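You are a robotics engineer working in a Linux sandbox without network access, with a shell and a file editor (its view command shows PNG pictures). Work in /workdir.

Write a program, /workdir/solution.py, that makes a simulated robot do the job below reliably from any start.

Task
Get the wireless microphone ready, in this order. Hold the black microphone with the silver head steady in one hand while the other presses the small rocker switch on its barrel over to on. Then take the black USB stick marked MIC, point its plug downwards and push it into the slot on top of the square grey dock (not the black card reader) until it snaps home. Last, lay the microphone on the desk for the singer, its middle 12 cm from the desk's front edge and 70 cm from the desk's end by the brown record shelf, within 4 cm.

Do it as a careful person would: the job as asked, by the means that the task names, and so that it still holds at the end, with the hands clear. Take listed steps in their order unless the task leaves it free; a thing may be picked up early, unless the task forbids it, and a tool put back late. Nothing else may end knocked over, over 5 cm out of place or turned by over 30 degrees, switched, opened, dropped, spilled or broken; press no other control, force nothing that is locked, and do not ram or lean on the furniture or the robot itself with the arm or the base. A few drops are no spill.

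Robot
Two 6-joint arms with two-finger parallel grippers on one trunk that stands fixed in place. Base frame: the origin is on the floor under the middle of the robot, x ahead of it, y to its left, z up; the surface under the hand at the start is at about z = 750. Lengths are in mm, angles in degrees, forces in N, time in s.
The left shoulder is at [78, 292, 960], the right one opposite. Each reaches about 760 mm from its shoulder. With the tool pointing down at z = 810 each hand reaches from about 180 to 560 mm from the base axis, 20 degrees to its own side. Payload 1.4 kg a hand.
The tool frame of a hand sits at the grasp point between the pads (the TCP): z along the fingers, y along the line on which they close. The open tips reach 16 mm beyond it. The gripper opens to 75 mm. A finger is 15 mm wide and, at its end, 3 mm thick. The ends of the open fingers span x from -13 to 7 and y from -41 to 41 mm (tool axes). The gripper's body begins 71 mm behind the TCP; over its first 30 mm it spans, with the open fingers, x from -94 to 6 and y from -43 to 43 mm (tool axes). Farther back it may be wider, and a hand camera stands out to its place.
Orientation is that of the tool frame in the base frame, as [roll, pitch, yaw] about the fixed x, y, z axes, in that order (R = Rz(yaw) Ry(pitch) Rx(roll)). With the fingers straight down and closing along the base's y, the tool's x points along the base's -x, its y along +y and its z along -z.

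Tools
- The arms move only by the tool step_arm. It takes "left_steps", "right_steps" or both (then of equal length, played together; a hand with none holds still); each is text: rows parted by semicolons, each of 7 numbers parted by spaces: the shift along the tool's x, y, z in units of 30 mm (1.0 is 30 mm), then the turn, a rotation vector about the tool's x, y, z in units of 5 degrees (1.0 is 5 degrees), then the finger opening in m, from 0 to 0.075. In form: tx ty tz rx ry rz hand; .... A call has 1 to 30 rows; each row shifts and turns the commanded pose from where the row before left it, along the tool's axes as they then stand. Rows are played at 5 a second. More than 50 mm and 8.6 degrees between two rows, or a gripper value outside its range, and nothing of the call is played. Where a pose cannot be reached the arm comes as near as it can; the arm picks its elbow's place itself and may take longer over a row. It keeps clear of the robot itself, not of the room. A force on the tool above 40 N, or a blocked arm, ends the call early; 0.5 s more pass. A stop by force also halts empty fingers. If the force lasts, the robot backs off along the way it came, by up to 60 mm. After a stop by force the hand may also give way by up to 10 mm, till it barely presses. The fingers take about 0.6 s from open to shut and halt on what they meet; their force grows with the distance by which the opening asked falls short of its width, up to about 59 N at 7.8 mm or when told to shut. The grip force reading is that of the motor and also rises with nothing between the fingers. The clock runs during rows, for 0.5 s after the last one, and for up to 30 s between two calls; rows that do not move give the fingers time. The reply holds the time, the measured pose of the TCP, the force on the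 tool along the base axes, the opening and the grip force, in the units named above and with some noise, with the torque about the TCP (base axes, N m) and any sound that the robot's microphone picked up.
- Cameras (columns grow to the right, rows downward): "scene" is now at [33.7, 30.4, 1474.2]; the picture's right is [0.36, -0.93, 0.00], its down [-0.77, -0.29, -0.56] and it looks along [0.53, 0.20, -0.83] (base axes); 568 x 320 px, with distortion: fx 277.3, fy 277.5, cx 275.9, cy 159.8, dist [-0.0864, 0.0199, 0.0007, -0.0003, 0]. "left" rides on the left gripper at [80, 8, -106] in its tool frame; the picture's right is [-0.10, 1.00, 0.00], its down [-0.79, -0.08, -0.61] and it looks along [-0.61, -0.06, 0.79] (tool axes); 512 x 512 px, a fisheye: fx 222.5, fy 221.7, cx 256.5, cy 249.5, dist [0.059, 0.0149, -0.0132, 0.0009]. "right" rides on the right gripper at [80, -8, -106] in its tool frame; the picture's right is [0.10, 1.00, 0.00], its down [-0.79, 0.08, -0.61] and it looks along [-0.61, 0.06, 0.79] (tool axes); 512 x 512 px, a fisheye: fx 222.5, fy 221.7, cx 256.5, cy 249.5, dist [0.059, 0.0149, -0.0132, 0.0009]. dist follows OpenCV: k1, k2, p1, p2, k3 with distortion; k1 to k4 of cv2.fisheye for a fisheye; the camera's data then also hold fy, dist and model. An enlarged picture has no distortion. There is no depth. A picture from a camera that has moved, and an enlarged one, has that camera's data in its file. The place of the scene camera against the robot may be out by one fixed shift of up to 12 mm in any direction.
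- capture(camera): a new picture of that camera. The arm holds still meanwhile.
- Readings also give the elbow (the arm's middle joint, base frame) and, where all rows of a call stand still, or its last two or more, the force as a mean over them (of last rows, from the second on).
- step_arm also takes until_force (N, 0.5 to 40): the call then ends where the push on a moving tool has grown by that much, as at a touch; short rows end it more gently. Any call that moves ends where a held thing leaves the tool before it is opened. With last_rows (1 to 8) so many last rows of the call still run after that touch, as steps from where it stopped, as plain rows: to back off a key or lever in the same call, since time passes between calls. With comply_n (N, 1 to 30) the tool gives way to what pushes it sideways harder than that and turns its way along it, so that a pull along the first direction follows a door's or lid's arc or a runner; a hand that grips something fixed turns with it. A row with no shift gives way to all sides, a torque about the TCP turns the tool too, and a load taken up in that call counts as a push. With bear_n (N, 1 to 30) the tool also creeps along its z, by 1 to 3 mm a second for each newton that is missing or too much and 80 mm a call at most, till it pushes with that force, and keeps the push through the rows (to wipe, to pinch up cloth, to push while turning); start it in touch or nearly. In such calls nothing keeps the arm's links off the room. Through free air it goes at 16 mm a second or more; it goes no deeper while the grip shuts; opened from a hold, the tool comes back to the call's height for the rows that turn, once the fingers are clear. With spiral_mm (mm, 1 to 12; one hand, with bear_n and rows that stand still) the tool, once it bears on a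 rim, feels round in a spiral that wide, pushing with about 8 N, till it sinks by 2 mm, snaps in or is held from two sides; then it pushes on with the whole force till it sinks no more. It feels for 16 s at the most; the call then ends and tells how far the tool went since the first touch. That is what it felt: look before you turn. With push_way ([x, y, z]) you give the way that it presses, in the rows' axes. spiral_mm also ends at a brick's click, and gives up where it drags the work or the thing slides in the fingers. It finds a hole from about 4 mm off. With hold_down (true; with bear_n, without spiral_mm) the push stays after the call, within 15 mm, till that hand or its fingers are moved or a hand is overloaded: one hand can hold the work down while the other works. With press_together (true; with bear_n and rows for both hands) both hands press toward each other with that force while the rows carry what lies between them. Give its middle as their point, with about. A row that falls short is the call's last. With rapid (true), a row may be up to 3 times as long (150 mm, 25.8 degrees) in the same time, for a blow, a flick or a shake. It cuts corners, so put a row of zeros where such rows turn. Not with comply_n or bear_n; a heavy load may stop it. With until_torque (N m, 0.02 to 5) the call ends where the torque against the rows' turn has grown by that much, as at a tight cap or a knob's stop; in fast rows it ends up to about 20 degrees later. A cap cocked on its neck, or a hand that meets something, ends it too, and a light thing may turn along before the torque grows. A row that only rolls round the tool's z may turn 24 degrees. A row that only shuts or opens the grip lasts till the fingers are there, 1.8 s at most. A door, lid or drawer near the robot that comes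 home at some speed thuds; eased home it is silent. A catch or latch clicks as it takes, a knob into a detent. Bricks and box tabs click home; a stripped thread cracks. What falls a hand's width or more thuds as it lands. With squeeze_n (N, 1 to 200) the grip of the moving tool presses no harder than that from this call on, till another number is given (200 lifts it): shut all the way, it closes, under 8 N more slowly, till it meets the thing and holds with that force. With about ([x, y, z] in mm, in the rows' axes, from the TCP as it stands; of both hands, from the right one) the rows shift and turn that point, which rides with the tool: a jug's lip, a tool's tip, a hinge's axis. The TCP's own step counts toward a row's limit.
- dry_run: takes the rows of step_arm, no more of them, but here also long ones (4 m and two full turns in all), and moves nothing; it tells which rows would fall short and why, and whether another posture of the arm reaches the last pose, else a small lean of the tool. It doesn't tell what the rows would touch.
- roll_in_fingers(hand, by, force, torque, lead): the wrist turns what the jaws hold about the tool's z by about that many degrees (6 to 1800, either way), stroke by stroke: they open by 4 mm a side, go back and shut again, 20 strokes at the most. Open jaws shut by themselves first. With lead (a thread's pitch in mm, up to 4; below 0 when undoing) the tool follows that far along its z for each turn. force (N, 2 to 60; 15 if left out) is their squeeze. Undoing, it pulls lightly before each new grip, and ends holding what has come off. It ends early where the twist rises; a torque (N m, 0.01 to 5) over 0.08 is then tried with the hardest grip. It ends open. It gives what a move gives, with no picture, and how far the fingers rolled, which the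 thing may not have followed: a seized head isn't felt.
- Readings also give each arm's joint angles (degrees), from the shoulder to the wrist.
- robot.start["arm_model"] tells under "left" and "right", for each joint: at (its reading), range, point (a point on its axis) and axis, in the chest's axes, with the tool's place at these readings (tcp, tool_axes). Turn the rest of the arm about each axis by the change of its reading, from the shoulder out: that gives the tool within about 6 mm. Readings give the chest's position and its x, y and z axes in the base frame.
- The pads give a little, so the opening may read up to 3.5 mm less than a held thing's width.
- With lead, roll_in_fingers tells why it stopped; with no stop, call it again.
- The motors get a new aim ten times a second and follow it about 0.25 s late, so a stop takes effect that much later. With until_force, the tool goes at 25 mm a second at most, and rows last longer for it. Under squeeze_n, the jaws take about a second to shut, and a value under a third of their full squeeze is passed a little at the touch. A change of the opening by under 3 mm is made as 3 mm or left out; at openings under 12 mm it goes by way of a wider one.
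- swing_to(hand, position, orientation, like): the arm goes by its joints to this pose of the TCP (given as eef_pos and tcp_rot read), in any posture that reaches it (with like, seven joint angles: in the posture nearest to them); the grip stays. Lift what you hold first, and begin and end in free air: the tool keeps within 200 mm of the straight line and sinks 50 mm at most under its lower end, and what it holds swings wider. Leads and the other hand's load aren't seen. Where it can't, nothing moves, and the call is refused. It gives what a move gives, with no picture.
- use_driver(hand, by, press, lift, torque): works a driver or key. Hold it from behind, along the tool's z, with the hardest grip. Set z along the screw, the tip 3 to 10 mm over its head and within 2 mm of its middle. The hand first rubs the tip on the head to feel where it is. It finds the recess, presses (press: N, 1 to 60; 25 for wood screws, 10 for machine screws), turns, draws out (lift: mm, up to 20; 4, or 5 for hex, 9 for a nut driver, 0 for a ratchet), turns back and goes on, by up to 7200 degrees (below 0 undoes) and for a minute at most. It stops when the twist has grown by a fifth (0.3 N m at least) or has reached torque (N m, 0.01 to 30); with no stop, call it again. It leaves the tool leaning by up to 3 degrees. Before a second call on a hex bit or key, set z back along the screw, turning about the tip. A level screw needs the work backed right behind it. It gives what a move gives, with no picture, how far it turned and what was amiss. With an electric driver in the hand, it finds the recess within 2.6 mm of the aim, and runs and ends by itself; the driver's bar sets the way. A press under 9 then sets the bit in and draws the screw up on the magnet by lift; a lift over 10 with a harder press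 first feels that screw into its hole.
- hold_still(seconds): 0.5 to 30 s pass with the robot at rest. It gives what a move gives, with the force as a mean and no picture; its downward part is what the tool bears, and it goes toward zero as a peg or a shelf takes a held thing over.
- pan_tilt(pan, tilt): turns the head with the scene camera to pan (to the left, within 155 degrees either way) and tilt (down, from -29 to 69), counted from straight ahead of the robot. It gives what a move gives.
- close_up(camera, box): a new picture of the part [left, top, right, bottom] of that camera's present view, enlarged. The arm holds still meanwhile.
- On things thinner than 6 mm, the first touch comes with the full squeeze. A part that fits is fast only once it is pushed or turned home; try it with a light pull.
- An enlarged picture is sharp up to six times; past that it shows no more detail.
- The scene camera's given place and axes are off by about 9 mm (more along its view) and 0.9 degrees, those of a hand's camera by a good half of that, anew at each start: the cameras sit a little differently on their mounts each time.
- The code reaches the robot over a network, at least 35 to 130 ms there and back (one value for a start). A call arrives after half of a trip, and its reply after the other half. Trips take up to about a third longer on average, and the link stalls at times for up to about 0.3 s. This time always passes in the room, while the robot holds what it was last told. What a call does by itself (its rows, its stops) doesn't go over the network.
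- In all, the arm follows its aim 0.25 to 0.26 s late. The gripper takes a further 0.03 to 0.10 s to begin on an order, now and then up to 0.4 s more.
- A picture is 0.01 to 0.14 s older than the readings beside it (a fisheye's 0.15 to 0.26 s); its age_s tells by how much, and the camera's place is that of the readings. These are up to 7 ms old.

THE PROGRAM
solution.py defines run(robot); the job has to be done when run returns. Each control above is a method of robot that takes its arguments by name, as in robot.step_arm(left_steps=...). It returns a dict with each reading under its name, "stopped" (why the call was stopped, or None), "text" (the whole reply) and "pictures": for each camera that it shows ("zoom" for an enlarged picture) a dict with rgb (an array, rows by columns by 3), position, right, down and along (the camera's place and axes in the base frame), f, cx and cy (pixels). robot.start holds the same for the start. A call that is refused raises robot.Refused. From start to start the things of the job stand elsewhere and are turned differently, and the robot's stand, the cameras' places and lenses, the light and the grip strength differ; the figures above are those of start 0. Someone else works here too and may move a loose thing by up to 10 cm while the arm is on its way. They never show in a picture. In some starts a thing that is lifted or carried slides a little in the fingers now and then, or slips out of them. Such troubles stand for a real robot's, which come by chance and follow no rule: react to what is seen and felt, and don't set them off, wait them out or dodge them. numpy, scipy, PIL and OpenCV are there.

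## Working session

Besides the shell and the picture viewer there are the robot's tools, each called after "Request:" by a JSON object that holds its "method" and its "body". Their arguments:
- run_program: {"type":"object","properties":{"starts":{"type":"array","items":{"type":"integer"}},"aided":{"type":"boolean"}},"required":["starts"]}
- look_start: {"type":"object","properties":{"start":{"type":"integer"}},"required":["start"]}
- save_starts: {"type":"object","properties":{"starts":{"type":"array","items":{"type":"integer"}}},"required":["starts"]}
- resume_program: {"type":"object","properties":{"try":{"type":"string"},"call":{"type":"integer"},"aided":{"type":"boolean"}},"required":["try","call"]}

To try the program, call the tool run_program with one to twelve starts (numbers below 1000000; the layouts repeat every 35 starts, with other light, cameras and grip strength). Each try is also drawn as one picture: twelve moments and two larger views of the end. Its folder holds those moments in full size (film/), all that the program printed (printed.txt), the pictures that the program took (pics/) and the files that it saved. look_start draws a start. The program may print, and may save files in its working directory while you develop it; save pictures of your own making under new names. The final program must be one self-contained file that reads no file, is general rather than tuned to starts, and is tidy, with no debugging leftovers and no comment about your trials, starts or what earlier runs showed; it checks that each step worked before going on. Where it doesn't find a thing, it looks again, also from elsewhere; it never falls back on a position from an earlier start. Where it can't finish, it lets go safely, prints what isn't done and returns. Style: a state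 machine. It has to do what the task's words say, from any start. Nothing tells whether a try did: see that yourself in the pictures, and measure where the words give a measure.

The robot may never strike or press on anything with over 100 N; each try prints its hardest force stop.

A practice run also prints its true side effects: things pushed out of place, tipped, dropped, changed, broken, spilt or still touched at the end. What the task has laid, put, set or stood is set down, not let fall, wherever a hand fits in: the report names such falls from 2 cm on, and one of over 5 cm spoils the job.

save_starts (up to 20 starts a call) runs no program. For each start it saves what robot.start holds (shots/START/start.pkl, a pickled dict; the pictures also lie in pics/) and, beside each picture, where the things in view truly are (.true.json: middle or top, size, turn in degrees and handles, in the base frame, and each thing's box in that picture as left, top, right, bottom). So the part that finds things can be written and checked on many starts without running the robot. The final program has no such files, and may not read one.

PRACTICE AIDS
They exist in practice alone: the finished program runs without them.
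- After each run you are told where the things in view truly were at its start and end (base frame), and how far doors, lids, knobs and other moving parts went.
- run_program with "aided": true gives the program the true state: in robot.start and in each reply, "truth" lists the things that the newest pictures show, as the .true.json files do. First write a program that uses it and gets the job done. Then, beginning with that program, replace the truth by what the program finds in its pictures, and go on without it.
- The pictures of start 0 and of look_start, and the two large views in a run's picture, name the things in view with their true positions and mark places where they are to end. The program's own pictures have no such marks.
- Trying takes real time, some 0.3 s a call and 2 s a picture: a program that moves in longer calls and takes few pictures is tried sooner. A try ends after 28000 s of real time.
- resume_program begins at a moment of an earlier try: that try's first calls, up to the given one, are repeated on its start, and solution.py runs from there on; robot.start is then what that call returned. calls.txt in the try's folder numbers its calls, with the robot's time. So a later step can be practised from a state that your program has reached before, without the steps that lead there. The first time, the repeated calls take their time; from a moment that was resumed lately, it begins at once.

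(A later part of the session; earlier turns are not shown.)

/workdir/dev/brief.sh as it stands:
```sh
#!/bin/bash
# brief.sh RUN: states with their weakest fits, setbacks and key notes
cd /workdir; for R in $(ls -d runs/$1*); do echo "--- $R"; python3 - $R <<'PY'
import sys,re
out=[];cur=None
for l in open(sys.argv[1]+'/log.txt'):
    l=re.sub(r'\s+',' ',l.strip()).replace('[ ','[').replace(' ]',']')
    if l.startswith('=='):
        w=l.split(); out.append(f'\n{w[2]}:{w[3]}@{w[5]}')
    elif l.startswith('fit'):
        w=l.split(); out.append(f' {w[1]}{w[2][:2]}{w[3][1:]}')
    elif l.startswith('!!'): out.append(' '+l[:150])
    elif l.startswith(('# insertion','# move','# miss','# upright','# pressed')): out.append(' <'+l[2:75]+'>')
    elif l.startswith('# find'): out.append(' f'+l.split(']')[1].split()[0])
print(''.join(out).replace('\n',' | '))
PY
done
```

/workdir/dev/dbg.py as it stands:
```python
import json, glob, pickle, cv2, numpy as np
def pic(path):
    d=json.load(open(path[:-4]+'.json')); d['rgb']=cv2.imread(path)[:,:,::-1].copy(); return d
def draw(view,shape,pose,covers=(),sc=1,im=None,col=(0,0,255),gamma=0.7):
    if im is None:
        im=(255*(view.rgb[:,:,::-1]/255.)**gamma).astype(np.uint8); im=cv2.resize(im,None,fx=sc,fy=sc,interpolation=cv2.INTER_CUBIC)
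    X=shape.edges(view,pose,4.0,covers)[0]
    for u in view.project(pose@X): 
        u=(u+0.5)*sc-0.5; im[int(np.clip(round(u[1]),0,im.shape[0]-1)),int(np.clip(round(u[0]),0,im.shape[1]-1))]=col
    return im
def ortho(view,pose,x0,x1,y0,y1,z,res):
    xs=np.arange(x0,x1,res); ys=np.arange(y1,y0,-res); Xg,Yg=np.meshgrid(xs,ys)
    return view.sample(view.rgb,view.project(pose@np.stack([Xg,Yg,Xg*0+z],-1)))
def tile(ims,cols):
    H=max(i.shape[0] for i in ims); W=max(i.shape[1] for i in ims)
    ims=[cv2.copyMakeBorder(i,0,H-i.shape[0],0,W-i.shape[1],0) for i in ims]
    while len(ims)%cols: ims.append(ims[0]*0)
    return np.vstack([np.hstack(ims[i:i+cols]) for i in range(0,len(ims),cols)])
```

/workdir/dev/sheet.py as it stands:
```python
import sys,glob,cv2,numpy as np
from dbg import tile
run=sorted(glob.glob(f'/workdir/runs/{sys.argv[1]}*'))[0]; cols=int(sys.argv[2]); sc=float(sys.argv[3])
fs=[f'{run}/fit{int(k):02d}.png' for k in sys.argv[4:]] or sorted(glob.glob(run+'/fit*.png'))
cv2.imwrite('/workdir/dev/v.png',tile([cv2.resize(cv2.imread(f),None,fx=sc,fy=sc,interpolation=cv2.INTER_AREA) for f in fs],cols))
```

Request:
{"method": "run_program", "body": {"starts": [131,132,133,134,135,136,137,138,139]}}

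```text
start 131: the program ran to its end; ended at 365 s after 223 calls; force stops 0; side effects: none; picture: runs/082_start131/film.png
truly, at the start (base frame, mm): wireless microphone middle [487.0, 137.0, 772.0], turned -135.0 degrees; microphone switch middle [481.0, 159.0, 787.0], turned to -10.0 degrees (shut -10.0, open 10.0); usb dock middle [545.0, -50.0, 764.0], turned -102.0 degrees; pitch wheel middle [347.0, -368.0, 790.0], turned to -0.0 degrees (shut -40.0, open 40.0); octave down button middle [390.0, -409.0, 807.0], slid to -0.0 (shut 0.0, open 2.0); modulation wheel middle [326.0, -389.0, 790.0], turned to -0.0 degrees (shut 0.0, open 80.0); octave up button middle [369.0, -431.0, 807.0], slid to -0.0 (shut 0.0, open 2.0); volume slider middle [303.0, -412.0, 813.0], slid to 22.0 (shut 0.0, open 44.0); midi keyboard power switch middle [347.0, -454.0, 808.0], turned to 10.0 degrees (shut -10.0, open 10.0); usb stick middle [526.0, -316.0, 754.0], turned -73.0 degrees; usb stick middle [510.0, -204.0, 754.0], turned -65.0 degrees; first octave c key middle [287.0, -442.0, 799.0], turned to -0.0 degrees (shut 0.0, open 3.0); usb stick middle [546.0, -270.0, 754.0], turned -35.0 degrees; first octave c sharp key middle [302.0, -473.0, 804.0], turned to -0.0 degrees (shut 0.0, open 3.0); usb stick middle [550.0, -224.0, 754.0], turned -57.0 degrees; first octave d key middle [270.0, -462.0, 799.0], turned to -0.0 degrees (shut 0.0, open 3.0)
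truly, at the end (base frame, mm): wireless microphone middle [339.0, -49.0, 772.0], turned -135.0 degrees; microphone switch middle [334.0, -27.0, 787.0], turned to 10.0 degrees (shut -10.0, open 10.0); usb dock middle [541.0, -55.0, 764.0], turned -102.0 degrees; first octave f sharp key middle [253.0, -524.0, 804.0], turned to -0.0 degrees (shut 0.0, open 3.0); first octave g sharp key middle [234.0, -544.0, 804.0], turned to -0.0 degrees (shut 0.0, open 3.0); first octave g key middle [220.0, -512.0, 799.0], turned to -0.0 degrees (shut 0.0, open 3.0); first octave f key middle [236.0, -493.0, 799.0], turned to -0.0 degrees (shut 0.0, open 3.0); first octave a key middle [202.0, -531.0, 799.0], turned to -0.0 degrees (shut 0.0, open 3.0); first octave a sharp key middle [215.0, -564.0, 804.0], turned to -0.0 degrees (shut 0.0, open 3.0); first octave d sharp key middle [282.0, -494.0, 804.0], turned to -0.0 degrees (shut 0.0, open 3.0); first octave e key middle [251.0, -480.0, 799.0], turned to -0.0 degrees (shut 0.0, open 3.0); first octave b key middle [183.0, -548.0, 799.0], turned to -0.0 degrees (shut 0.0, open 3.0); first octave d key middle [270.0, -462.0, 799.0], turned to -0.0 degrees (shut 0.0, open 3.0); first octave c sharp key middle [302.0, -473.0, 804.0], turned to -0.0 degrees (shut 0.0, open 3.0); second octave c key middle [171.0, -563.0, 799.0], turned to -0.0 degrees (shut 0.0, open 3.0); second octave c sharp key middle [186.0, -594.0, 804.0], turned to -0.0 degrees (shut 0.0, open 3.0)
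truly, parts that move: microphone switch turns from -10 (shut) to 10 (open) degrees: -10 at the start, -10 to 10 on the way, 10 at the end; pitch wheel turns from -40 (shut) to 40 (open) degrees: -0 at the start, -0 to -0 on the way, -0 at the end; octave down button slides from 0 (shut) to 2 (open) mm: -0 at the start, -0 to -0 on the way, -0 at the end; modulation wheel turns from 0 (shut) to 80 (open) degrees: -0 at the start, -0 to -0 on the way, -0 at the end; octave up button slides from 0 (shut) to 2 (open) mm: -0 at the start, -0 to -0 on the way, -0 at the end; volume slider slides from 0 (shut) to 44 (open) mm: 22 at the start, 22 to 22 on the way, 22 at the end; midi keyboard power switch turns from -10 (shut) to 10 (open) degrees: 10 at the start, 10 to 10 on the way, 10 at the end; first octave c key turns from 0 (shut) to 3 (open) degrees: -0 at the start, -0 to -0 on the way, -0 at the end
done: switch the microphone on
done: plug the MIC stick into the dock
done: lay the microphone at the singer's place

start 132: the program ran to its end; ended at 338 s after 204 calls; force stops 0; side effects: none; picture: runs/082_start132/film.png
truly, at the start (base frame, mm): wireless microphone middle [487.0, 137.0, 772.0], turned -135.0 degrees; microphone switch middle [481.0, 159.0, 787.0], turned to -10.0 degrees (shut -10.0, open 10.0); usb dock middle [523.0, -71.0, 764.0], turned -141.0 degrees; pitch wheel middle [347.0, -368.0, 790.0], turned to -0.0 degrees (shut -40.0, open 40.0); octave down button middle [390.0, -409.0, 807.0], slid to -0.0 (shut 0.0, open 2.0); modulation wheel middle [326.0, -389.0, 790.0], turned to -0.0 degrees (shut 0.0, open 80.0); octave up button middle [369.0, -431.0, 807.0], slid to -0.0 (shut 0.0, open 2.0);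 volume slider middle [303.0, -412.0, 813.0], slid to 22.0 (shut 0.0, open 44.0); midi keyboard power switch middle [347.0, -454.0, 808.0], turned to 10.0 degrees (shut -10.0, open 10.0); usb stick middle [526.0, -316.0, 754.0], turned -73.0 degrees; usb stick middle [510.0, -204.0, 754.0], turned -65.0 degrees; usb stick middle [546.0, -270.0, 754.0], turned -35.0 degrees; first octave c key middle [287.0, -442.0, 799.0], turned to -0.0 degrees (shut 0.0, open 3.0); usb stick middle [550.0, -224.0, 754.0], turned -57.0 degrees; first octave c sharp key middle [302.0, -473.0, 804.0], turned to -0.0 degrees (shut 0.0, open 3.0); first octave d key middle [270.0, -462.0, 799.0], turned to -0.0 degrees (shut 0.0, open 3.0)
truly, at the end (base frame, mm): wireless microphone middle [345.0, -41.0, 772.0], turned -5.0 degrees; microphone switch middle [335.0, -20.0, 787.0], turned to 10.0 degrees (shut -10.0, open 10.0); usb dock middle [527.0, -72.0, 764.0], turned -139.0 degrees; first octave f sharp key middle [253.0, -524.0, 804.0], turned to -0.0 degrees (shut 0.0, open 3.0); first octave d sharp key middle [282.0, -494.0, 804.0], turned to -0.0 degrees (shut 0.0, open 3.0); first octave f key middle [236.0, -493.0, 799.0], turned to -0.0 degrees (shut 0.0, open 3.0); first octave e key middle [251.0, -480.0, 799.0], turned to -0.0 degrees (shut 0.0, open 3.0); first octave g sharp key middle [234.0, -544.0, 804.0], turned to -0.0 degrees (shut 0.0, open 3.0); first octave g key middle [220.0, -512.0, 799.0], turned to -0.0 degrees (shut 0.0, open 3.0); first octave d key middle [270.0, -462.0, 799.0], turned to -0.0 degrees (shut 0.0, open 3.0); first octave c sharp key middle [302.0, -473.0, 804.0], turned to -0.0 degrees (shut 0.0, open 3.0); first octave a key middle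 [202.0, -531.0, 799.0], turned to -0.0 degrees (shut 0.0, open 3.0); first octave a sharp key middle [215.0, -564.0, 804.0], turned to -0.0 degrees (shut 0.0, open 3.0); volume slider middle [303.0, -412.0, 813.0], slid to 22.0 (shut 0.0, open 44.0); first octave c key middle [287.0, -442.0, 799.0], turned to -0.0 degrees (shut 0.0, open 3.0); first octave b key middle [183.0, -548.0, 799.0], turned to -0.0 degrees (shut 0.0, open 3.0)
truly, parts that move: microphone switch turns from -10 (shut) to 10 (open) degrees: -10 at the start, -10 to 10 on the way, 10 at the end; pitch wheel turns from -40 (shut) to 40 (open) degrees: -0 at the start, -0 to -0 on the way, -0 at the end; octave down button slides from 0 (shut) to 2 (open) mm: -0 at the start, -0 to -0 on the way, -0 at the end; modulation wheel turns from 0 (shut) to 80 (open) degrees: -0 at the start, -0 to -0 on the way, -0 at the end; octave up button slides from 0 (shut) to 2 (open) mm: -0 at the start, -0 to -0 on the way, -0 at the end; volume slider slides from 0 (shut) to 44 (open) mm: 22 at the start, 22 to 22 on the way, 22 at the end; midi keyboard power switch turns from -10 (shut) to 10 (open) degrees: 10 at the start, 10 to 10 on the way, 10 at the end; first octave c key turns from 0 (shut) to 3 (open) degrees: -0 at the start, -0 to -0 on the way, -0 at the end
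done: switch the microphone on
done: plug the MIC stick into the dock
done: lay the microphone at the singer's place

start 133: the program ran to its end; ended at 791 s after 446 calls; force stops 0; side effects: none; picture: runs/082_start133/film.png
truly, at the start (base frame, mm): wireless microphone middle [557.0, 137.0, 772.0], turned -135.0 degrees; microphone switch middle [552.0, 159.0, 787.0], turned to -10.0 degrees (shut -10.0, open 10.0); usb dock middle [598.0, -44.0, 764.0], turned -52.0 degrees; desk front top [173.0, -315.0, 750.0], turned -135.0 degrees; pitch wheel middle [417.0, -368.0, 790.0], turned to -0.0 degrees (shut -40.0, open 40.0); modulation wheel middle [396.0, -389.0, 790.0], turned to -0.0 degrees (shut 0.0, open 80.0); volume slider middle [374.0, -412.0, 813.0], slid to 22.0 (shut 0.0, open 44.0); octave down button middle [461.0, -409.0, 807.0], slid to -0.0 (shut 0.0, open 2.0); octave up button middle [440.0, -431.0, 807.0], slid to -0.0 (shut 0.0, open 2.0); first octave c key middle [358.0, -442.0, 799.0], turned to -0.0 degrees (shut 0.0, open 3.0); midi keyboard power switch middle [418.0, -454.0, 808.0], turned to 10.0 degrees (shut -10.0, open 10.0); first octave d key middle [341.0, -462.0, 799.0], turned to -0.0 degrees (shut 0.0, open 3.0); first octave c sharp key middle [373.0, -473.0, 804.0], turned to -0.0 degrees (shut 0.0, open 3.0); first octave e key middle [322.0, -480.0, 799.0], turned to -0.0 degrees (shut 0.0, open 3.0); first octave d sharp key middle [353.0, -494.0, 804.0], turned to -0.0 degrees (shut 0.0, open 3.0); first octave f key middle [307.0, -493.0, 799.0], turned to -0.0 degrees (shut 0.0, open 3.0)
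truly, at the end (base frame, mm): wireless microphone middle [537.0, 143.0, 773.0], turned -162.0 degrees; usb dock middle [598.0, -44.0, 764.0], turned -52.0 degrees; desk front top [173.0, -315.0, 750.0], turned -135.0 degrees; first octave b key middle [254.0, -548.0, 799.0], turned to -0.0 degrees (shut 0.0, open 3.0); first octave a key middle [273.0, -531.0, 799.0], turned to -0.0 degrees (shut 0.0, open 3.0); second octave c key middle [242.0, -563.0, 799.0], turned to -0.0 degrees (shut 0.0, open 3.0); first octave g key middle [291.0, -512.0, 799.0], turned to -0.0 degrees (shut 0.0, open 3.0); first octave a sharp key middle [286.0, -564.0, 804.0], turned to -0.0 degrees (shut 0.0, open 3.0); first octave g sharp key middle [305.0, -544.0, 804.0], turned to -0.0 degrees (shut 0.0, open 3.0); second octave d key middle [224.0, -583.0, 799.0], turned to -0.0 degrees (shut 0.0, open 3.0); second octave c sharp key middle [257.0, -594.0, 804.0], turned to -0.0 degrees (shut 0.0, open 3.0); first octave f key middle [307.0, -493.0, 799.0], turned to -0.0 degrees (shut 0.0, open 3.0); first octave f sharp key middle [324.0, -524.0, 804.0], turned to -0.0 degrees (shut 0.0, open 3.0); second octave e key middle [205.0, -601.0, 799.0], turned to -0.0 degrees (shut 0.0, open 3.0); second octave d sharp key middle [237.0, -615.0, 804.0], turned to -0.0 degrees (shut 0.0, open 3.0); first octave e key middle [322.0, -480.0, 799.0], turned to -0.0 degrees (shut 0.0, open 3.0)
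truly, parts that move: microphone switch turns from -10 (shut) to 10 (open) degrees: -10 at the start, -10 to -3.1 on the way, -3.1 at the end; pitch wheel turns from -40 (shut) to 40 (open) degrees: -0 at the start, -0 to -0 on the way, -0 at the end; modulation wheel turns from 0 (shut) to 80 (open) degrees: -0 at the start, -0 to -0 on the way, -0 at the end; volume slider slides from 0 (shut) to 44 (open) mm: 22 at the start, 22 to 22 on the way, 22 at the end; octave down button slides from 0 (shut) to 2 (open) mm: -0 at the start, -0 to -0 on the way, -0 at the end; octave up button slides from 0 (shut) to 2 (open) mm: -0 at the start, -0 to -0 on the way, -0 at the end; first octave c key turns from 0 (shut) to 3 (open) degrees: -0 at the start, -0 to -0 on the way, -0 at the end; midi keyboard power switch turns from -10 (shut) to 10 (open) degrees: 10 at the start, 10 to 10 on the way, 10 at the end
offer_mic: a move fell short: stopped in row 6 (left hand): the held thing left the tool; the commanded pose is now the measured one
offer_mic: a move fell short: stopped in row 10 (left hand): the held thing left the tool; the commanded pose is now the measured one
offer_mic: the switch faces away
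offer_mic: the switch faces away
press_switch: the switch faces away
offer_mic: the switch faces away
NOT done: switch the microphone on
NOT done: plug the MIC stick into the dock
NOT done: lay the microphone at the singer's place

start 134: the program ran to its end; ended at 770 s after 466 calls; force stops 0; side effects: none; picture: runs/082_start134/film.png
truly, at the start (base frame, mm): wireless microphone middle [557.0, 137.0, 772.0], turned -135.0 degrees; microphone switch middle [552.0, 159.0, 787.0], turned to -10.0 degrees (shut -10.0, open 10.0); usb dock middle [608.0, -56.0, 766.0], turned -43.0 degrees; pitch wheel middle [417.0, -368.0, 790.0], turned to -0.0 degrees (shut -40.0, open 40.0); modulation wheel middle [396.0, -389.0, 790.0], turned to -0.0 degrees (shut 0.0, open 80.0); volume slider middle [374.0, -412.0, 813.0], slid to 22.0 (shut 0.0, open 44.0); octave down button middle [461.0, -409.0, 807.0], slid to -0.0 (shut 0.0, open 2.0); octave up button middle [440.0, -431.0, 807.0], slid to -0.0 (shut 0.0, open 2.0); first octave c key middle [358.0, -442.0, 799.0], turned to -0.0 degrees (shut 0.0, open 3.0); midi keyboard power switch middle [418.0, -454.0, 808.0], turned to 10.0 degrees (shut -10.0, open 10.0); first octave d key middle [341.0, -462.0, 799.0], turned to -0.0 degrees (shut 0.0, open 3.0); first octave c sharp key middle [373.0, -473.0, 804.0], turned to -0.0 degrees (shut 0.0, open 3.0); first octave e key middle [322.0, -480.0, 799.0], turned to -0.0 degrees (shut 0.0, open 3.0); first octave d sharp key middle [353.0, -494.0, 804.0], turned to -0.0 degrees (shut 0.0, open 3.0); first octave f key middle [307.0, -493.0, 799.0], turned to -0.0 degrees (shut 0.0, open 3.0); usb stick middle [597.0, -316.0, 754.0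], turned -73.0 degrees
truly, at the end (base frame, mm): wireless microphone middle [402.0, -48.0, 772.0], turned -150.0 degrees; microphone switch middle [401.0, -24.0, 786.0], turned to 10.0 degrees (shut -10.0, open 10.0); usb dock middle [599.0, -54.0, 766.0], turned -43.0 degrees; desk front top [173.0, -315.0, 750.0], turned -135.0 degrees; first octave b key middle [254.0, -548.0, 799.0], turned to -0.0 degrees (shut 0.0, open 3.0); first octave a key middle [273.0, -531.0, 799.0], turned to -0.0 degrees (shut 0.0, open 3.0); second octave c key middle [242.0, -563.0, 799.0], turned to -0.0 degrees (shut 0.0, open 3.0); first octave g key middle [291.0, -512.0, 799.0], turned to -0.0 degrees (shut 0.0, open 3.0); first octave a sharp key middle [286.0, -564.0, 804.0], turned to -0.0 degrees (shut 0.0, open 3.0); first octave g sharp key middle [305.0, -544.0, 804.0], turned to -0.0 degrees (shut 0.0, open 3.0); first octave f key middle [307.0, -493.0, 799.0], turned to -0.0 degrees (shut 0.0, open 3.0); second octave d key middle [224.0, -583.0, 799.0], turned to -0.0 degrees (shut 0.0, open 3.0); second octave c sharp key middle [257.0, -594.0, 804.0], turned to -0.0 degrees (shut 0.0, open 3.0); first octave f sharp key middle [324.0, -524.0, 804.0], turned to -0.0 degrees (shut 0.0, open 3.0); first octave e key middle [322.0, -480.0, 799.0], turned to -0.0 degrees (shut 0.0, open 3.0); second octave e key middle [205.0, -601.0, 799.0], turned to -0.0 degrees (shut 0.0, open 3.0)
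truly, parts that move: microphone switch turns from -10 (shut) to 10 (open) degrees: -10 at the start, -10 to 10 on the way, 10 at the end; pitch wheel turns from -40 (shut) to 40 (open) degrees: -0 at the start, -0 to -0 on the way, -0 at the end; modulation wheel turns from 0 (shut) to 80 (open) degrees: -0 at the start, -0 to -0 on the way, -0 at the end; volume slider slides from 0 (shut) to 44 (open) mm: 22 at the start, 22 to 22 on the way, 22 at the end; octave down button slides from 0 (shut) to 2 (open) mm: -0 at the start, -0 to -0 on the way, -0 at the end; octave up button slides from 0 (shut) to 2 (open) mm: -0 at the start, -0 to -0 on the way, -0 at the end; first octave c key turns from 0 (shut) to 3 (open) degrees: -0 at the start, -0 to -0 on the way, -0 at the end; midi keyboard power switch turns from -10 (shut) to 10 (open) degrees: 10 at the start, 10 to 10 on the way, 10 at the end
press_switch: the switch has not gone over
enter_slot: the right hand does not see the dock where it should be
straighten: the right hand does not see the dock where it should be
done: switch the microphone on
done: plug the MIC stick into the dock
done: lay the microphone at the singer's place

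start 135: the program ran to its end; ended at 401 s after 224 calls; force stops 0; side effects: none; picture: runs/082_start135/film.png
truly, at the start (base frame, mm): wireless microphone middle [557.0, 66.0, 772.0], turned -135.0 degrees; usb dock middle [574.0, -134.0, 765.0], turned -52.0 degrees; desk front top [173.0, -385.0, 750.0], turned -135.0 degrees; microphone receiver middle [445.0, -49.0, 754.0], turned -135.0 degrees; pitch wheel middle [417.0, -438.0, 790.0], turned to -0.0 degrees (shut -40.0, open 40.0); volume slider middle [374.0, -482.0, 813.0], slid to 22.0 (shut 0.0, open 44.0); modulation wheel middle [397.0, -460.0, 790.0], turned to -0.0 degrees (shut 0.0, open 80.0)
truly, at the end (base frame, mm): wireless microphone middle [401.0, -117.0, 772.0], turned -134.0 degrees; microphone switch middle [395.0, -95.0, 787.0], turned to 10.0 degrees (shut -10.0, open 10.0); usb dock middle [574.0, -135.0, 764.0], turned -48.0 degrees; desk front top [173.0, -385.0, 750.0], turned -135.0 degrees; first octave f key middle [307.0, -563.0, 799.0], turned to -0.0 degrees (shut 0.0, open 3.0); first octave g key middle [291.0, -583.0, 799.0], turned to -0.0 degrees (shut 0.0, open 3.0); first octave e key middle [322.0, -550.0, 799.0], turned to -0.0 degrees (shut 0.0, open 3.0); first octave a key middle [273.0, -601.0, 799.0], turned to -0.0 degrees (shut 0.0, open 3.0); first octave b key middle [254.0, -619.0, 799.0], turned to -0.0 degrees (shut 0.0, open 3.0); first octave d key middle [341.0, -532.0, 799.0], turned to -0.0 degrees (shut 0.0, open 3.0); first octave f sharp key middle [324.0, -595.0, 804.0], turned to -0.0 degrees (shut 0.0, open 3.0); first octave g sharp key middle [305.0, -614.0, 804.0], turned to -0.0 degrees (shut 0.0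, open 3.0); second octave c key middle [242.0, -634.0, 799.0], turned to -0.0 degrees (shut 0.0, open 3.0); volume slider middle [374.0, -482.0, 813.0], slid to 22.0 (shut 0.0, open 44.0); first octave d sharp key middle [353.0, -564.0, 804.0], turned to -0.0 degrees (shut 0.0, open 3.0); first octave c key middle [358.0, -513.0, 799.0], turned to -0.0 degrees (shut 0.0, open 3.0)
truly, parts that move: pitch wheel turns from -40 (shut) to 40 (open) degrees: -0 at the start, -0 to -0 on the way, -0 at the end; volume slider slides from 0 (shut) to 44 (open) mm: 22 at the start, 22 to 22 on the way, 22 at the end; modulation wheel turns from 0 (shut) to 80 (open) degrees: -0 at the start, -0 to -0 on the way, -0 at the end; first octave f key turns from 0 (shut) to 3 (open) degrees: -0 at the start, -0 to -0 on the way, -0 at the end; first octave g key turns from 0 (shut) to 3 (open) degrees: -0 at the start, -0 to -0 on the way, -0 at the end; first octave e key turns from 0 (shut) to 3 (open) degrees: -0 at the start, -0 to -0 on the way, -0 at the end; first octave a key turns from 0 (shut) to 3 (open) degrees: -0 at the start, -0 to -0 on the way, -0 at the end; first octave b key turns from 0 (shut) to 3 (open) degrees: -0 at the start, -0 to -0 on the way, -0 at the end
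done: switch the microphone on
done: plug the MIC stick into the dock
done: lay the microphone at the singer's place

start 136: the program ran to its end; ended at 478 s after 302 calls; force stops 0; side effects: none; picture: runs/082_start136/film.png
truly, at the start (base frame, mm): wireless microphone middle [522.0, 172.0, 772.0], turned -135.0 degrees; microphone switch middle [516.0, 195.0, 787.0], turned to -10.0 degrees (shut -10.0, open 10.0); usb dock middle [519.0, -89.0, 764.0], turned -46.0 degrees; pitch wheel middle [382.0, -332.0, 790.0], turned to -0.0 degrees (shut -40.0, open 40.0); octave down button middle [425.0, -374.0, 807.0], slid to -0.0 (shut 0.0, open 2.0); modulation wheel middle [361.0, -354.0, 790.0], turned to -0.0 degrees (shut 0.0, open 80.0); volume slider middle [338.0, -376.0, 813.0], slid to 22.0 (shut 0.0, open 44.0); octave up button middle [405.0, -396.0, 807.0], slid to -0.0 (shut 0.0, open 2.0); midi keyboard power switch middle [382.0, -419.0, 808.0], turned to 10.0 degrees (shut -10.0, open 10.0); first octave c key middle [322.0, -407.0, 799.0], turned to -0.0 degrees (shut 0.0, open 3.0); first octave c sharp key middle [338.0, -438.0, 804.0], turned to -0.0 degrees (shut 0.0, open 3.0); first octave d key middle [305.0, -426.0, 799.0], turned to -0.0 degrees (shut 0.0, open 3.0); first octave d sharp key middle [318.0, -458.0, 804.0], turned to -0.0 degrees (shut 0.0, open 3.0); first octave e key middle [286.0, -444.0, 799.0], turned to -0.0 degrees (shut 0.0, open 3.0); usb stick middle [561.0, -280.0, 754.0], turned -73.0 degrees; mini keyboard first c key middle [511.0, -445.0, 767.0], slid to -0.0 (shut 0.0, open 3.0)
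truly, at the end (base frame, mm): wireless microphone middle [366.0, -13.0, 772.0], turned 0.0 degrees; microphone switch middle [355.0, 8.0, 787.0], turned to 10.0 degrees (shut -10.0, open 10.0); usb dock middle [512.0, -81.0, 764.0], turned -48.0 degrees; first octave a sharp key middle [251.0, -528.0, 804.0], turned to -0.0 degrees (shut 0.0, open 3.0); first octave g sharp key middle [270.0, -508.0, 804.0], turned to -0.0 degrees (shut 0.0, open 3.0); first octave a key middle [237.0, -495.0, 799.0], turned to -0.0 degrees (shut 0.0, open 3.0); first octave b key middle [219.0, -513.0, 799.0], turned to -0.0 degrees (shut 0.0, open 3.0); first octave g key middle [255.0, -477.0, 799.0], turned to -0.0 degrees (shut 0.0, open 3.0); first octave f sharp key middle [289.0, -489.0, 804.0], turned to -0.0 degrees (shut 0.0, open 3.0); second octave c key middle [206.0, -528.0, 799.0], turned to -0.0 degrees (shut 0.0, open 3.0); second octave c sharp key middle [222.0, -559.0, 804.0], turned to -0.0 degrees (shut 0.0, open 3.0); first octave f key middle [272.0, -457.0, 799.0], turned to -0.0 degrees (shut 0.0, open 3.0); second octave d key middle [189.0, -548.0, 799.0], turned to -0.0 degrees (shut 0.0, open 3.0); second octave d sharp key middle [202.0, -579.0, 804.0], turned to -0.0 degrees (shut 0.0, open 3.0); first octave e key middle [286.0, -444.0, 799.0], turned to -0.0 degrees (shut 0.0, open 3.0); first octave d sharp key middle [318.0, -458.0, 804.0], turned to -0.0 degrees (shut 0.0, open 3.0)
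truly, parts that move: microphone switch turns from -10 (shut) to 10 (open) degrees: -10 at the start, -10 to 10 on the way, 10 at the end; pitch wheel turns from -40 (shut) to 40 (open) degrees: -0 at the start, -0 to -0 on the way, -0 at the end; octave down button slides from 0 (shut) to 2 (open) mm: -0 at the start, -0 to -0 on the way, -0 at the end; modulation wheel turns from 0 (shut) to 80 (open) degrees: -0 at the start, -0 to -0 on the way, -0 at the end; volume slider slides from 0 (shut) to 44 (open) mm: 22 at the start, 22 to 22 on the way, 22 at the end; octave up button slides from 0 (shut) to 2 (open) mm: -0 at the start, -0 to -0 on the way, -0 at the end; midi keyboard power switch turns from -10 (shut) to 10 (open) degrees: 10 at the start, 10 to 10 on the way, 10 at the end; first octave c key turns from 0 (shut) to 3 (open) degrees: -0 at the start, -0 to -0 on the way, -0 at the end
done: switch the microphone on
done: plug the MIC stick into the dock
done: lay the microphone at the singer's place

start 137: the program ran to its end; ended at 388 s after 214 calls; force stops 0; side effects: none; picture: runs/082_start137/film.png
truly, at the start (base frame, mm): wireless microphone middle [522.0, 101.0, 772.0], turned -135.0 degrees; usb dock middle [598.0, -115.0, 767.0], turned 15.0 degrees; microphone receiver middle [410.0, -14.0, 754.0], turned -135.0 degrees; pitch wheel middle [382.0, -403.0, 790.0], turned to -0.0 degrees (shut -40.0, open 40.0); volume slider middle [338.0, -447.0, 813.0], slid to 22.0 (shut 0.0, open 44.0); modulation wheel middle [361.0, -425.0, 790.0], turned to -0.0 degrees (shut 0.0, open 80.0); usb stick middle [545.0, -240.0, 754.0], turned -65.0 degrees; reader cord middle [565.0, -42.0, 757.0]; octave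 down button middle [425.0, -445.0, 807.0], slid to -0.0 (shut 0.0, open 2.0); first octave c key middle [322.0, -477.0, 799.0], turned to -0.0 degrees (shut 0.0, open 3.0); octave up button middle [405.0, -466.0, 807.0], slid to -0.0 (shut 0.0, open 2.0)
truly, at the end (base frame, mm): wireless microphone middle [365.0, -86.0, 772.0], turned -159.0 degrees; microphone switch middle [373.0, -59.0, 778.0], turned to 10.0 degrees (shut -10.0, open 10.0); usb dock middle [611.0, -103.0, 766.0], turned 26.0 degrees; first octave f key middle [272.0, -528.0, 799.0], turned to -0.0 degrees (shut 0.0, open 3.0); first octave g key middle [255.0, -547.0, 799.0], turned to -0.0 degrees (shut 0.0, open 3.0); first octave e key middle [286.0, -515.0, 799.0], turned to -0.0 degrees (shut 0.0, open 3.0); first octave a key middle [237.0, -566.0, 799.0], turned to -0.0 degrees (shut 0.0, open 3.0); first octave f sharp key middle [289.0, -559.0, 804.0], turned to -0.0 degrees (shut 0.0, open 3.0); first octave d key middle [305.0, -497.0, 799.0], turned to -0.0 degrees (shut 0.0, open 3.0); first octave g sharp key middle [270.0, -579.0, 804.0], turned to -0.0 degrees (shut 0.0, open 3.0); first octave d sharp key middle [318.0, -529.0, 804.0], turned to -0.0 degrees (shut 0.0, open 3.0); first octave b key middle [219.0, -584.0, 799.0], turned to -0.0 degrees (shut 0.0, open 3.0); volume slider middle [338.0, -447.0, 813.0], slid to 22.0 (shut 0.0, open 44.0); first octave a sharp key middle [251.0, -599.0, 804.0], turned to -0.0 degrees (shut 0.0, open 3.0); first octave c key middle [322.0, -477.0, 799.0], turned to -0.0 degrees (shut 0.0, open 3.0); first octave c sharp key middle [338.0, -508.0, 804.0], turned to -0.0 degrees (shut 0.0, open 3.0)
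truly, parts that move: pitch wheel turns from -40 (shut) to 40 (open) degrees: -0 at the start, -0 to -0 on the way, -0 at the end; volume slider slides from 0 (shut) to 44 (open) mm: 22 at the start, 22 to 22 on the way, 22 at the end; modulation wheel turns from 0 (shut) to 80 (open) degrees: -0 at the start, -0 to -0 on the way, -0 at the end; octave down button slides from 0 (shut) to 2 (open) mm: -0 at the start, -0 to -0 on the way, -0 at the end; first octave c key turns from 0 (shut) to 3 (open) degrees: -0 at the start, -0 to -0 on the way, -0 at the end; octave up button slides from 0 (shut) to 2 (open) mm: -0 at the start, -0 to -0 on the way, -0 at the end; first octave f key turns from 0 (shut) to 3 (open) degrees: -0 at the start, -0 to -0 on the way, -0 at the end; first octave g key turns from 0 (shut) to 3 (open) degrees: -0 at the start, -0 to -0 on the way, -0 at the end
take_mic: a move fell short: stopped in row 9 (left hand): the held thing left the tool; the commanded pose is now the measured one
done: switch the microphone on
done: plug the MIC stick into the dock
done: lay the microphone at the singer's place

start 138: the program ran to its end; ended at 430 s after 241 calls; force stops 0; side effects: none; picture: runs/082_start138/film.png
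truly, at the start (base frame, mm): wireless microphone middle [522.0, 101.0, 772.0], turned -135.0 degrees; microphone switch middle [516.0, 124.0, 787.0], turned to -10.0 degrees (shut -10.0, open 10.0); usb dock middle [612.0, -122.0, 766.0], turned 14.0 degrees; pitch wheel middle [382.0, -403.0, 790.0], turned to -0.0 degrees (shut -40.0, open 40.0); modulation wheel middle [361.0, -425.0, 790.0], turned to -0.0 degrees (shut 0.0, open 80.0); octave down button middle [425.0, -445.0, 807.0], slid to -0.0 (shut 0.0, open 2.0); volume slider middle [338.0, -447.0, 813.0], slid to 22.0 (shut 0.0, open 44.0); octave up button middle [405.0, -466.0, 807.0], slid to -0.0 (shut 0.0, open 2.0); usb stick middle [545.0, -240.0, 754.0], turned -65.0 degrees; midi keyboard power switch middle [382.0, -489.0, 808.0], turned to 10.0 degrees (shut -10.0, open 10.0); first octave c key middle [322.0, -477.0, 799.0], turned to -0.0 degrees (shut 0.0, open 3.0); usb stick middle [561.0, -351.0, 754.0], turned -73.0 degrees; usb stick middle [582.0, -306.0, 754.0], turned -35.0 degrees; usb stick middle [585.0, -259.0, 754.0], turned -57.0 degrees; first octave c sharp key middle [338.0, -508.0, 804.0], turned to -0.0 degrees (shut 0.0, open 3.0); first octave d key middle [305.0, -497.0, 799.0], turned to -0.0 degrees (shut 0.0, open 3.0)
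truly, at the end (base frame, mm): wireless microphone middle [361.0, -90.0, 772.0], turned -136.0 degrees; microphone switch middle [356.0, -68.0, 787.0], turned to 10.0 degrees (shut -10.0, open 10.0); usb dock middle [614.0, -131.0, 766.0], turned 15.0 degrees; first octave f key middle [272.0, -528.0, 799.0], turned to -0.0 degrees (shut 0.0, open 3.0); first octave g key middle [255.0, -547.0, 799.0], turned to -0.0 degrees (shut 0.0, open 3.0); first octave e key middle [286.0, -515.0, 799.0], turned to -0.0 degrees (shut 0.0, open 3.0); first octave a key middle [237.0, -566.0, 799.0], turned to -0.0 degrees (shut 0.0, open 3.0); first octave f sharp key middle [289.0, -559.0, 804.0], turned to -0.0 degrees (shut 0.0, open 3.0); first octave g sharp key middle [270.0, -579.0, 804.0], turned to -0.0 degrees (shut 0.0, open 3.0); first octave d key middle [305.0, -497.0, 799.0], turned to -0.0 degrees (shut 0.0, open 3.0); first octave b key middle [219.0, -584.0, 799.0], turned to -0.0 degrees (shut 0.0, open 3.0); first octave d sharp key middle [318.0, -529.0, 804.0], turned to -0.0 degrees (shut 0.0, open 3.0); first octave a sharp key middle [251.0, -599.0, 804.0], turned to -0.0 degrees (shut 0.0, open 3.0); volume slider middle [338.0, -447.0, 813.0], slid to 22.0 (shut 0.0, open 44.0); second octave c key middle [206.0, -598.0, 799.0], turned to -0.0 degrees (shut 0.0, open 3.0); first octave c key middle [322.0, -477.0, 799.0], turned to -0.0 degrees (shut 0.0, open 3.0)
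truly, parts that move: microphone switch turns from -10 (shut) to 10 (open) degrees: -10 at the start, -10 to 10 on the way, 10 at the end; pitch wheel turns from -40 (shut) to 40 (open) degrees: -0 at the start, -0 to -0 on the way, -0 at the end; modulation wheel turns from 0 (shut) to 80 (open) degrees: -0 at the start, -0 to -0 on the way, -0 at the end; octave down button slides from 0 (shut) to 2 (open) mm: -0 at the start, -0 to -0 on the way, -0 at the end; volume slider slides from 0 (shut) to 44 (open) mm: 22 at the start, 22 to 22 on the way, 22 at the end; octave up button slides from 0 (shut) to 2 (open) mm: -0 at the start, -0 to -0 on the way, -0 at the end; midi keyboard power switch turns from -10 (shut) to 10 (open) degrees: 10 at the start, 10 to 10 on the way, 10 at the end; first octave c key turns from 0 (shut) to 3 (open) degrees: -0 at the start, -0 to -0 on the way, -0 at the end
done: switch the microphone on
done: plug the MIC stick into the dock
done: lay the microphone at the singer's place

start 139: the program ran to its end; ended at 330 s after 186 calls; force stops 0; side effects: none; picture: runs/082_start139/film.png
truly, at the start (base frame, mm): wireless microphone middle [522.0, 101.0, 772.0], turned -135.0 degrees; microphone switch middle [516.0, 124.0, 787.0], turned to -10.0 degrees (shut -10.0, open 10.0); usb dock middle [587.0, -83.0, 764.0], turned 74.0 degrees; pitch wheel middle [382.0, -403.0, 790.0], turned to -0.0 degrees (shut -40.0, open 40.0); modulation wheel middle [361.0, -425.0, 790.0], turned to -0.0 degrees (shut 0.0, open 80.0); octave down button middle [425.0, -445.0, 807.0], slid to -0.0 (shut 0.0, open 2.0); volume slider middle [338.0, -447.0, 813.0], slid to 22.0 (shut 0.0, open 44.0); octave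 up button middle [405.0, -466.0, 807.0], slid to -0.0 (shut 0.0, open 2.0); usb stick middle [545.0, -240.0, 754.0], turned -65.0 degrees; midi keyboard power switch middle [382.0, -489.0, 808.0], turned to 10.0 degrees (shut -10.0, open 10.0); first octave c key middle [322.0, -477.0, 799.0], turned to -0.0 degrees (shut 0.0, open 3.0); usb stick middle [561.0, -351.0, 754.0], turned -73.0 degrees; usb stick middle [582.0, -306.0, 754.0], turned -35.0 degrees; usb stick middle [585.0, -259.0, 754.0], turned -57.0 degrees; first octave c sharp key middle [338.0, -508.0, 804.0], turned to -0.0 degrees (shut 0.0, open 3.0); first octave d key middle [305.0, -497.0, 799.0], turned to -0.0 degrees (shut 0.0, open 3.0)
truly, at the end (base frame, mm): wireless microphone middle [375.0, -76.0, 772.0], turned -136.0 degrees; microphone switch middle [370.0, -54.0, 787.0], turned to 10.0 degrees (shut -10.0, open 10.0); usb dock middle [585.0, -90.0, 764.0], turned 70.0 degrees; first octave f key middle [272.0, -528.0, 799.0], turned to -0.0 degrees (shut 0.0, open 3.0); first octave g key middle [255.0, -547.0, 799.0], turned to -0.0 degrees (shut 0.0, open 3.0); first octave e key middle [286.0, -515.0, 799.0], turned to -0.0 degrees (shut 0.0, open 3.0); first octave a key middle [237.0, -566.0, 799.0], turned to -0.0 degrees (shut 0.0, open 3.0); first octave f sharp key middle [289.0, -559.0, 804.0], turned to -0.0 degrees (shut 0.0, open 3.0); first octave g sharp key middle [270.0, -579.0, 804.0], turned to -0.0 degrees (shut 0.0, open 3.0); first octave d key middle [305.0, -497.0, 799.0], turned to -0.0 degrees (shut 0.0, open 3.0); first octave d sharp key middle [318.0, -529.0, 804.0], turned to -0.0 degrees (shut 0.0, open 3.0); first octave b key middle [219.0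, -584.0, 799.0], turned to -0.0 degrees (shut 0.0, open 3.0); first octave a sharp key middle [251.0, -599.0, 804.0], turned to -0.0 degrees (shut 0.0, open 3.0); volume slider middle [338.0, -447.0, 813.0], slid to 22.0 (shut 0.0, open 44.0); first octave c key middle [322.0, -477.0, 799.0], turned to -0.0 degrees (shut 0.0, open 3.0); second octave c key middle [206.0, -598.0, 799.0], turned to -0.0 degrees (shut 0.0, open 3.0)
truly, parts that move: microphone switch turns from -10 (shut) to 10 (open) degrees: -10 at the start, -10 to 10 on the way, 10 at the end; pitch wheel turns from -40 (shut) to 40 (open) degrees: -0 at the start, -0 to -0 on the way, -0 at the end; modulation wheel turns from 0 (shut) to 80 (open) degrees: -0 at the start, -0 to -0 on the way, -0 at the end; octave down button slides from 0 (shut) to 2 (open) mm: -0 at the start, -0 to -0 on the way, -0 at the end; volume slider slides from 0 (shut) to 44 (open) mm: 22 at the start, 22 to 22 on the way, 22 at the end; octave up button slides from 0 (shut) to 2 (open) mm: -0 at the start, -0 to -0 on the way, -0 at the end; midi keyboard power switch turns from -10 (shut) to 10 (open) degrees: 10 at the start, 10 to 10 on the way, 10 at the end; first octave c key turns from 0 (shut) to 3 (open) degrees: -0 at the start, -0 to -0 on the way, -0 at the end
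done: switch the microphone on
done: plug the MIC stick into the dock
done: lay the microphone at the singer's place
```

```bash
cd /workdir; dev/brief.sh 082_start133; dev/brief.sh 082_start134; grep -E "find mic|fit [0-9]+ (off|on)|==|!!" runs/082_start133/log.txt | sed 's/  */ /g; s/array//g' | cut -c1-120 | grep -vE "recover|take_mic" | head -70
```

```text
--- runs/082_start133
 | 0:clear_hands@0 | 1:survey@5 f0.84 f0.98 f0.91 | 2:gauge_cameras@11 0ot.99 1ot.99 | 3:take_mic@19 2mi.97 3mi.86 | 4:offer_mic@32 !! offer_mic: a move fell short: stopped in row 6 (left hand): the held thing left the tool; the commanded pose is now the measured one | 5:recover@33 | 6:survey@37 f0.91 f0.98 f0.92 | 7:gauge_cameras@43 | 8:take_mic@43 4mi.92 5mi.84 | 9:offer_mic@57 !! offer_mic: a move fell short: stopped in row 10 (left hand): the held thing left the tool; the commanded pose is now the measured one | 10:recover@58 | 11:survey@62 f0.96 f0.95 f0.92 | 12:gauge_cameras@68 | 13:take_mic@68 6mi.97 7mi.92 | 14:offer_mic@83 8mi.97 9mi.94 10of.44 11on.45 !! offer_mic: the switch faces away | 15:recover@91 | 16:survey@104 f0.93 f0.95 f0.92 | 17:roll_mic@110 12mi.97 13mi.98 | 18:survey@153 f0.93 f0.98 f0.92 | 19:gauge_cameras@159 | 20:take_mic@159 14mi.98 15mi.91 | 21:offer_mic@174 16mi.91 17mi.89 18of.38 19on.32 !! offer_mic: the switch faces away | 22:recover@182 | 23:survey@194 f0.93 f0.98 f0.92 | 24:roll_mic@200 20mi.97 21mi.97 | 25:survey@242 f0.95 f0.98 f0.92 | 26:gauge_cameras@248 | 27:take_mic@248 22mi.94 23mi.88 | 28:offer_mic@263 24mi.96 25mi.86 26of.64 27on.39 | 29:press_switch@272 28mi.88 29of.65 30on.57 31mi.78 32of.25 33on.33 34mi.93 35of.39 36on.44 | 30:press_switch@294 37mi.90 38of.52 39on.65 40mi.82 41of.39 42on.27 43mi.92 44of.47 45on.44 | 31:press_switch@317 46mi.90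 47of.53 48on.64 49mi.78 50of.32 51on.36 52mi.92 53of.50 54on.49 | 32:press_switch@336 55mi.89 56of.48 57on.53 58mi.82 59of.30 60on.35 !! press_switch: the switch faces away | 33:recover@344 | 34:survey@356 f0.93 f0.98 f0.92 | 35:roll_mic@362 61mi.97 62mi.98 | 36:survey@405 f0.96 f0.98 f0.92 | 37:gauge_cameras@411 | 38:take_mic@411 63mi.96 64mi.88 | 39:offer_mic@426 65mi.85 66mi.87 67of.34 68on.29 !! offer_mic: the switch faces away | 40:give_up@434 | 41:recover@434
--- runs/082_start134
 | 0:clear_hands@0 | 1:survey@3 f0.89 f0.93 f0.88 | 2:gauge_cameras@9 0ot.99 1ot.99 | 3:take_mic@18 2mi.95 3mi.87 | 4:offer_mic@31 4mi.90 5mi.89 6of.74 7on.55 | 5:press_switch@39 8mi.92 9of.76 10on.39 11mi.82 12of.70 13on.41 14mi.89 15of.81 16on.55 | 6:press_switch@61 17mi.89 18of.78 19on.45 20mi.85 21of.68 22on.36 23mi.90 24of.88 25on.54 | 7:press_switch@84 26mi.90 27of.81 28on.50 29mi.87 30of.77 31on.37 32mi.91 33of.90 34on.54 | 8:press_switch@103 35mi.90 36of.86 37on.52 38mi.85 39of.77 40on.44 41mi.87 42of.90 43on.56 !! press_switch: the switch has not gone over | 9:recover@123 | 10:survey@136 f0.88 f0.91 f0.89 | 11:gauge_cameras@142 | 12:take_mic@142 44mi.95 45mi.87 | 13:offer_mic@154 46mi.94 47mi.91 48of.78 49on.56 | 14:press_switch@162 50mi.87 51of.71 52on.41 53mi.83 54of.79 55on.33 56mi.92 57of.64 58on.84 | 15:return_mic@182 | 16:survey@194 f0.87 f0.91 f0.89 | 17:take_stick@200 <insertion 13.75 180 55 room 3.081925766917292> <move stick 15.394411960510572 left (array([-29.4, 13.1, 0.]), array([0., > 59st.92 60st.93 | 18:survey@220 f0.88 f0.91 f0.92 | 19:take_stick@226 <insertion 13.75 180 55 room 18.006179850668953> 61st.80 62st.86 | 20:hand_over@241 63st.95 64st.96 65st.92 66ot.67 67st.98 68ot.99 69st.98 70ot.99 | 21:aim_stick@269 71st.96 72do.82 73do.64 74do.64 75st.99 | 22:enter_slot@280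 76st.96 77do.59 78do.59 79do.56 80do.56 81do.52 82do.52 83do.30 84do.42 !! enter_slot: the right hand does not see the dock where it should be | 23:recover@294 | 24:survey@297 f0.92 | 25:aim_stick@301 85st.99 86do.81 87do.64 88do.64 89st.00 | 26:enter_slot@312 90st.94 91do.59 92do.59 93do.57 94do.57 95do.57 96do.57 97do.55 98do.55 99do.57 100do.57 | 27:straighten@329 101do.31 102do.52 !! straighten: the right hand does not see the dock where it should be | 28:recover@335 | 29:survey@345 f0.87 f0.92 f0.88 | 30:take_stick@351 <insertion 13.75 180 55 room 9.764021060874867> 103st.96 104st.79 | 31:aim_stick@366 105st.99 106do.86 107do.55 108do.63 109st.99 | 32:enter_slot@378 110st.96 111do.77 112do.77 113do.74 114do.76 | 33:straighten@392 115do.48 116do.44 <upright [-0.8 0.4 -10.2]> | 34:push_home@398 117do.50 118do.50 | 35:restore_dock@404 | 36:leave_stick@404 | 37:survey@408 f0.87 | 38:check_place@412 <miss [-157.8 -185.4 -0.]> | 39:take_mic@412 119mi.95 120mi.89 | 40:lay_mic@428 | 41:survey@436 f0.95 | 42:check_place@440 <miss [-10.2 -8.1 -0.]> | 43:take_mic@440 121mi.90 122mi.83 | 44:lay_mic@454 | 45:survey@462 f0.94 | 46:check_place@466 <miss [0.3 -1.2 -0.]>
== snap 0 clear_hands call 0 t 0.0
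== snap 1 survey call 5 t 11.0
# find microphone [586. 161. 750.] 0.84 (([573.9, 134.5, 771.5]), -70, 0)
== snap 2 gauge_cameras call 11 t 13.5
== snap 4 offer_mic call 32 t 65.5
!! offer_mic: a move fell short: stopped in row 6 (left hand): the held thing left the tool; the commanded pose is now t
== snap 6 survey call 37 t 77.6
# find microphone [573.9 134.5 771.5] 0.91 (([569.8, 119.5, 771.5]), -66, 0)
== snap 7 gauge_cameras call 43 t 79.8
== snap 9 offer_mic call 57 t 110.4
!! offer_mic: a move fell short: stopped in row 10 (left hand): the held thing left the tool; the commanded pose is now 
== snap 11 survey call 62 t 123.7
# find microphone [569.8 119.5 771.5] 0.96 (([550.3, 81.7, 771.5]), -62, 0)
== snap 12 gauge_cameras call 68 t 125.9
== snap 14 offer_mic call 83 t 157.6
 fit 10 off 0.44 [1.4 1.2 0.7] [-14. 47.9 -11. ]
 fit 11 on 0.45 [ 2.7 -1.3 1.5] [-12.6 43. -9.9]
!! offer_mic: the switch faces away
== snap 16 survey call 104 t 205.5
# find microphone [550.3 101.7 771.5] 0.93 (([553.8, 102.6, 771.5]), -62, 0)
== snap 17 roll_mic call 110 t 207.7
== snap 18 survey call 153 t 295.7
# find microphone [553.8 102.6 771.5] 0.93 (([551.2, 118.5, 771.5]), -60, 0)
== snap 19 gauge_cameras call 159 t 297.9
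== snap 21 offer_mic call 174 t 329.8
 fit 18 off 0.38 [ 1.8 -3.9 0.6] [ 36.8 -61. 13.8]
 fit 19 on 0.32 [ 1.9 -2.5 0.7] [-8.9 14.8 -3.3]
!! offer_mic: the switch faces away
== snap 23 survey call 194 t 377.9
# find microphone [551.2 118.5 771.5] 0.93 (([551.5, 120.2, 771.5]), -61, 0)
== snap 24 roll_mic call 200 t 380.1
== snap 25 survey call 242 t 466.8
# find microphone [551.5 120.2 771.5] 0.95 (([548.1, 129.4, 771.5]), -58, 0)
== snap 26 gauge_cameras call 248 t 469.1
== snap 28 offer_mic call 263 t 500.8
 fit 26 off 0.64 [-1. -0.4 -0.6] [-19.6 31.2 -7.4]
 fit 27 on 0.39 [-1.8 -0.5 -1.1] [-21.8 34.6 -8.1]
== snap 29 press_switch call 272 t 517.7
 fit 29 off 0.65 [ 1.2 -0.5 1. ] [-13.2 21.1 -5.1]
 fit 30 on 0.57 [ 1.8 -0.2 1.4] [-11.4 18.3 -4.4]
 fit 32 off 0.25 [0. 1.9 0.7] [-3.2 5.2 -1.3]
 fit 33 on 0.33 [-0.9 3.6 0.6] [-3.6 5.9 -1.5]
 fit 35 off 0.39 [ 1. -0.8 0.5] [-12.9 20.2 -3.4]
 fit 36 on 0.44 [0.5 2. 1. ] [-11.9 18.7 -3.2]
== snap 30 press_switch call 294 t 541.2
 fit 38 off 0.52 [ 1.5 -0.9 0.9] [-13.6 21.5 -3.8]
 fit 39 on 0.65 [ 1.5 -1.2 0.8] [-13.8 21.7 -3.8]
 fit 41 off 0.39 [ 1.5 -0.9 0.9] [-2. 3.3 -0.6]
 fit 42 on 0.27 [0. 0.6 0.3] [-1.1 1.8 -0.3]
 fit 44 off 0.47 [ 2. -0.1 1.5] [-11.6 18.3 -3.1]
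 fit 45 on 0.44 [0.6 0.5 0.6] [-14.4 22.5 -3.8]
== snap 31 press_switch call 317 t 564.2
 fit 47 off 0.53 [1.1 0.9 1.2] [-11.7 18.4 -3.1]
 fit 48 on 0.64 [ 2.3 -0.9 1.5] [-11.6 18.2 -3.1]
 fit 50 off 0.32 [0.5 1.2 1. ] [-3.5 5.6 -1. ]
 fit 51 on 0.36 [-0.3 2.9 1. ] [-3.9 6.2 -1.1]
 fit 53 off 0.50 [ 2. -0.1 1.6] [-11.5 18.1 -2.7]
 fit 54 on 0.49 [ 3.6 -2.9 1.5] [-12.3 19.2 -2.9]
== snap 32 press_switch call 336 t 583.5
 fit 56 off 0.48 [0.3 0.9 0.7] [-13.9 21.8 -3.5]
 fit 57 on 0.53 [ 1.3 -0.6 0.8] [-14.2 22.2 -3.5]
 fit 59 off 0.30 [0. 2.5 1. ] [-3.9 6.2 -1.1]
 fit 60 on 0.35 [0.7 0.2 0.6] [-2.3 3.6 -0.6]
!! press_switch: the switch faces away
== snap 34 survey call 356 t 621.4
# find microphone [548.1 129.4 771.5] 0.93 (([551.4, 129.8, 771.5]), -58, 0)
== snap 35 roll_mic call 362 t 623.6
== snap 36 survey call 405 t 710.9
# find microphone [551.4 129.8 771.5] 0.96 (([546.8, 140.8, 771.5]), -56, 0)
== snap 37 gauge_cameras call 411 t 713.1
```

```bash
cd /workdir && python3 dev/sheet.py 082_start133 5 0.5 2 6 9 10 12 14 17 18 20 22 25 26 29 32 35 39 41 61 63 67
```

```text
(no output)
```

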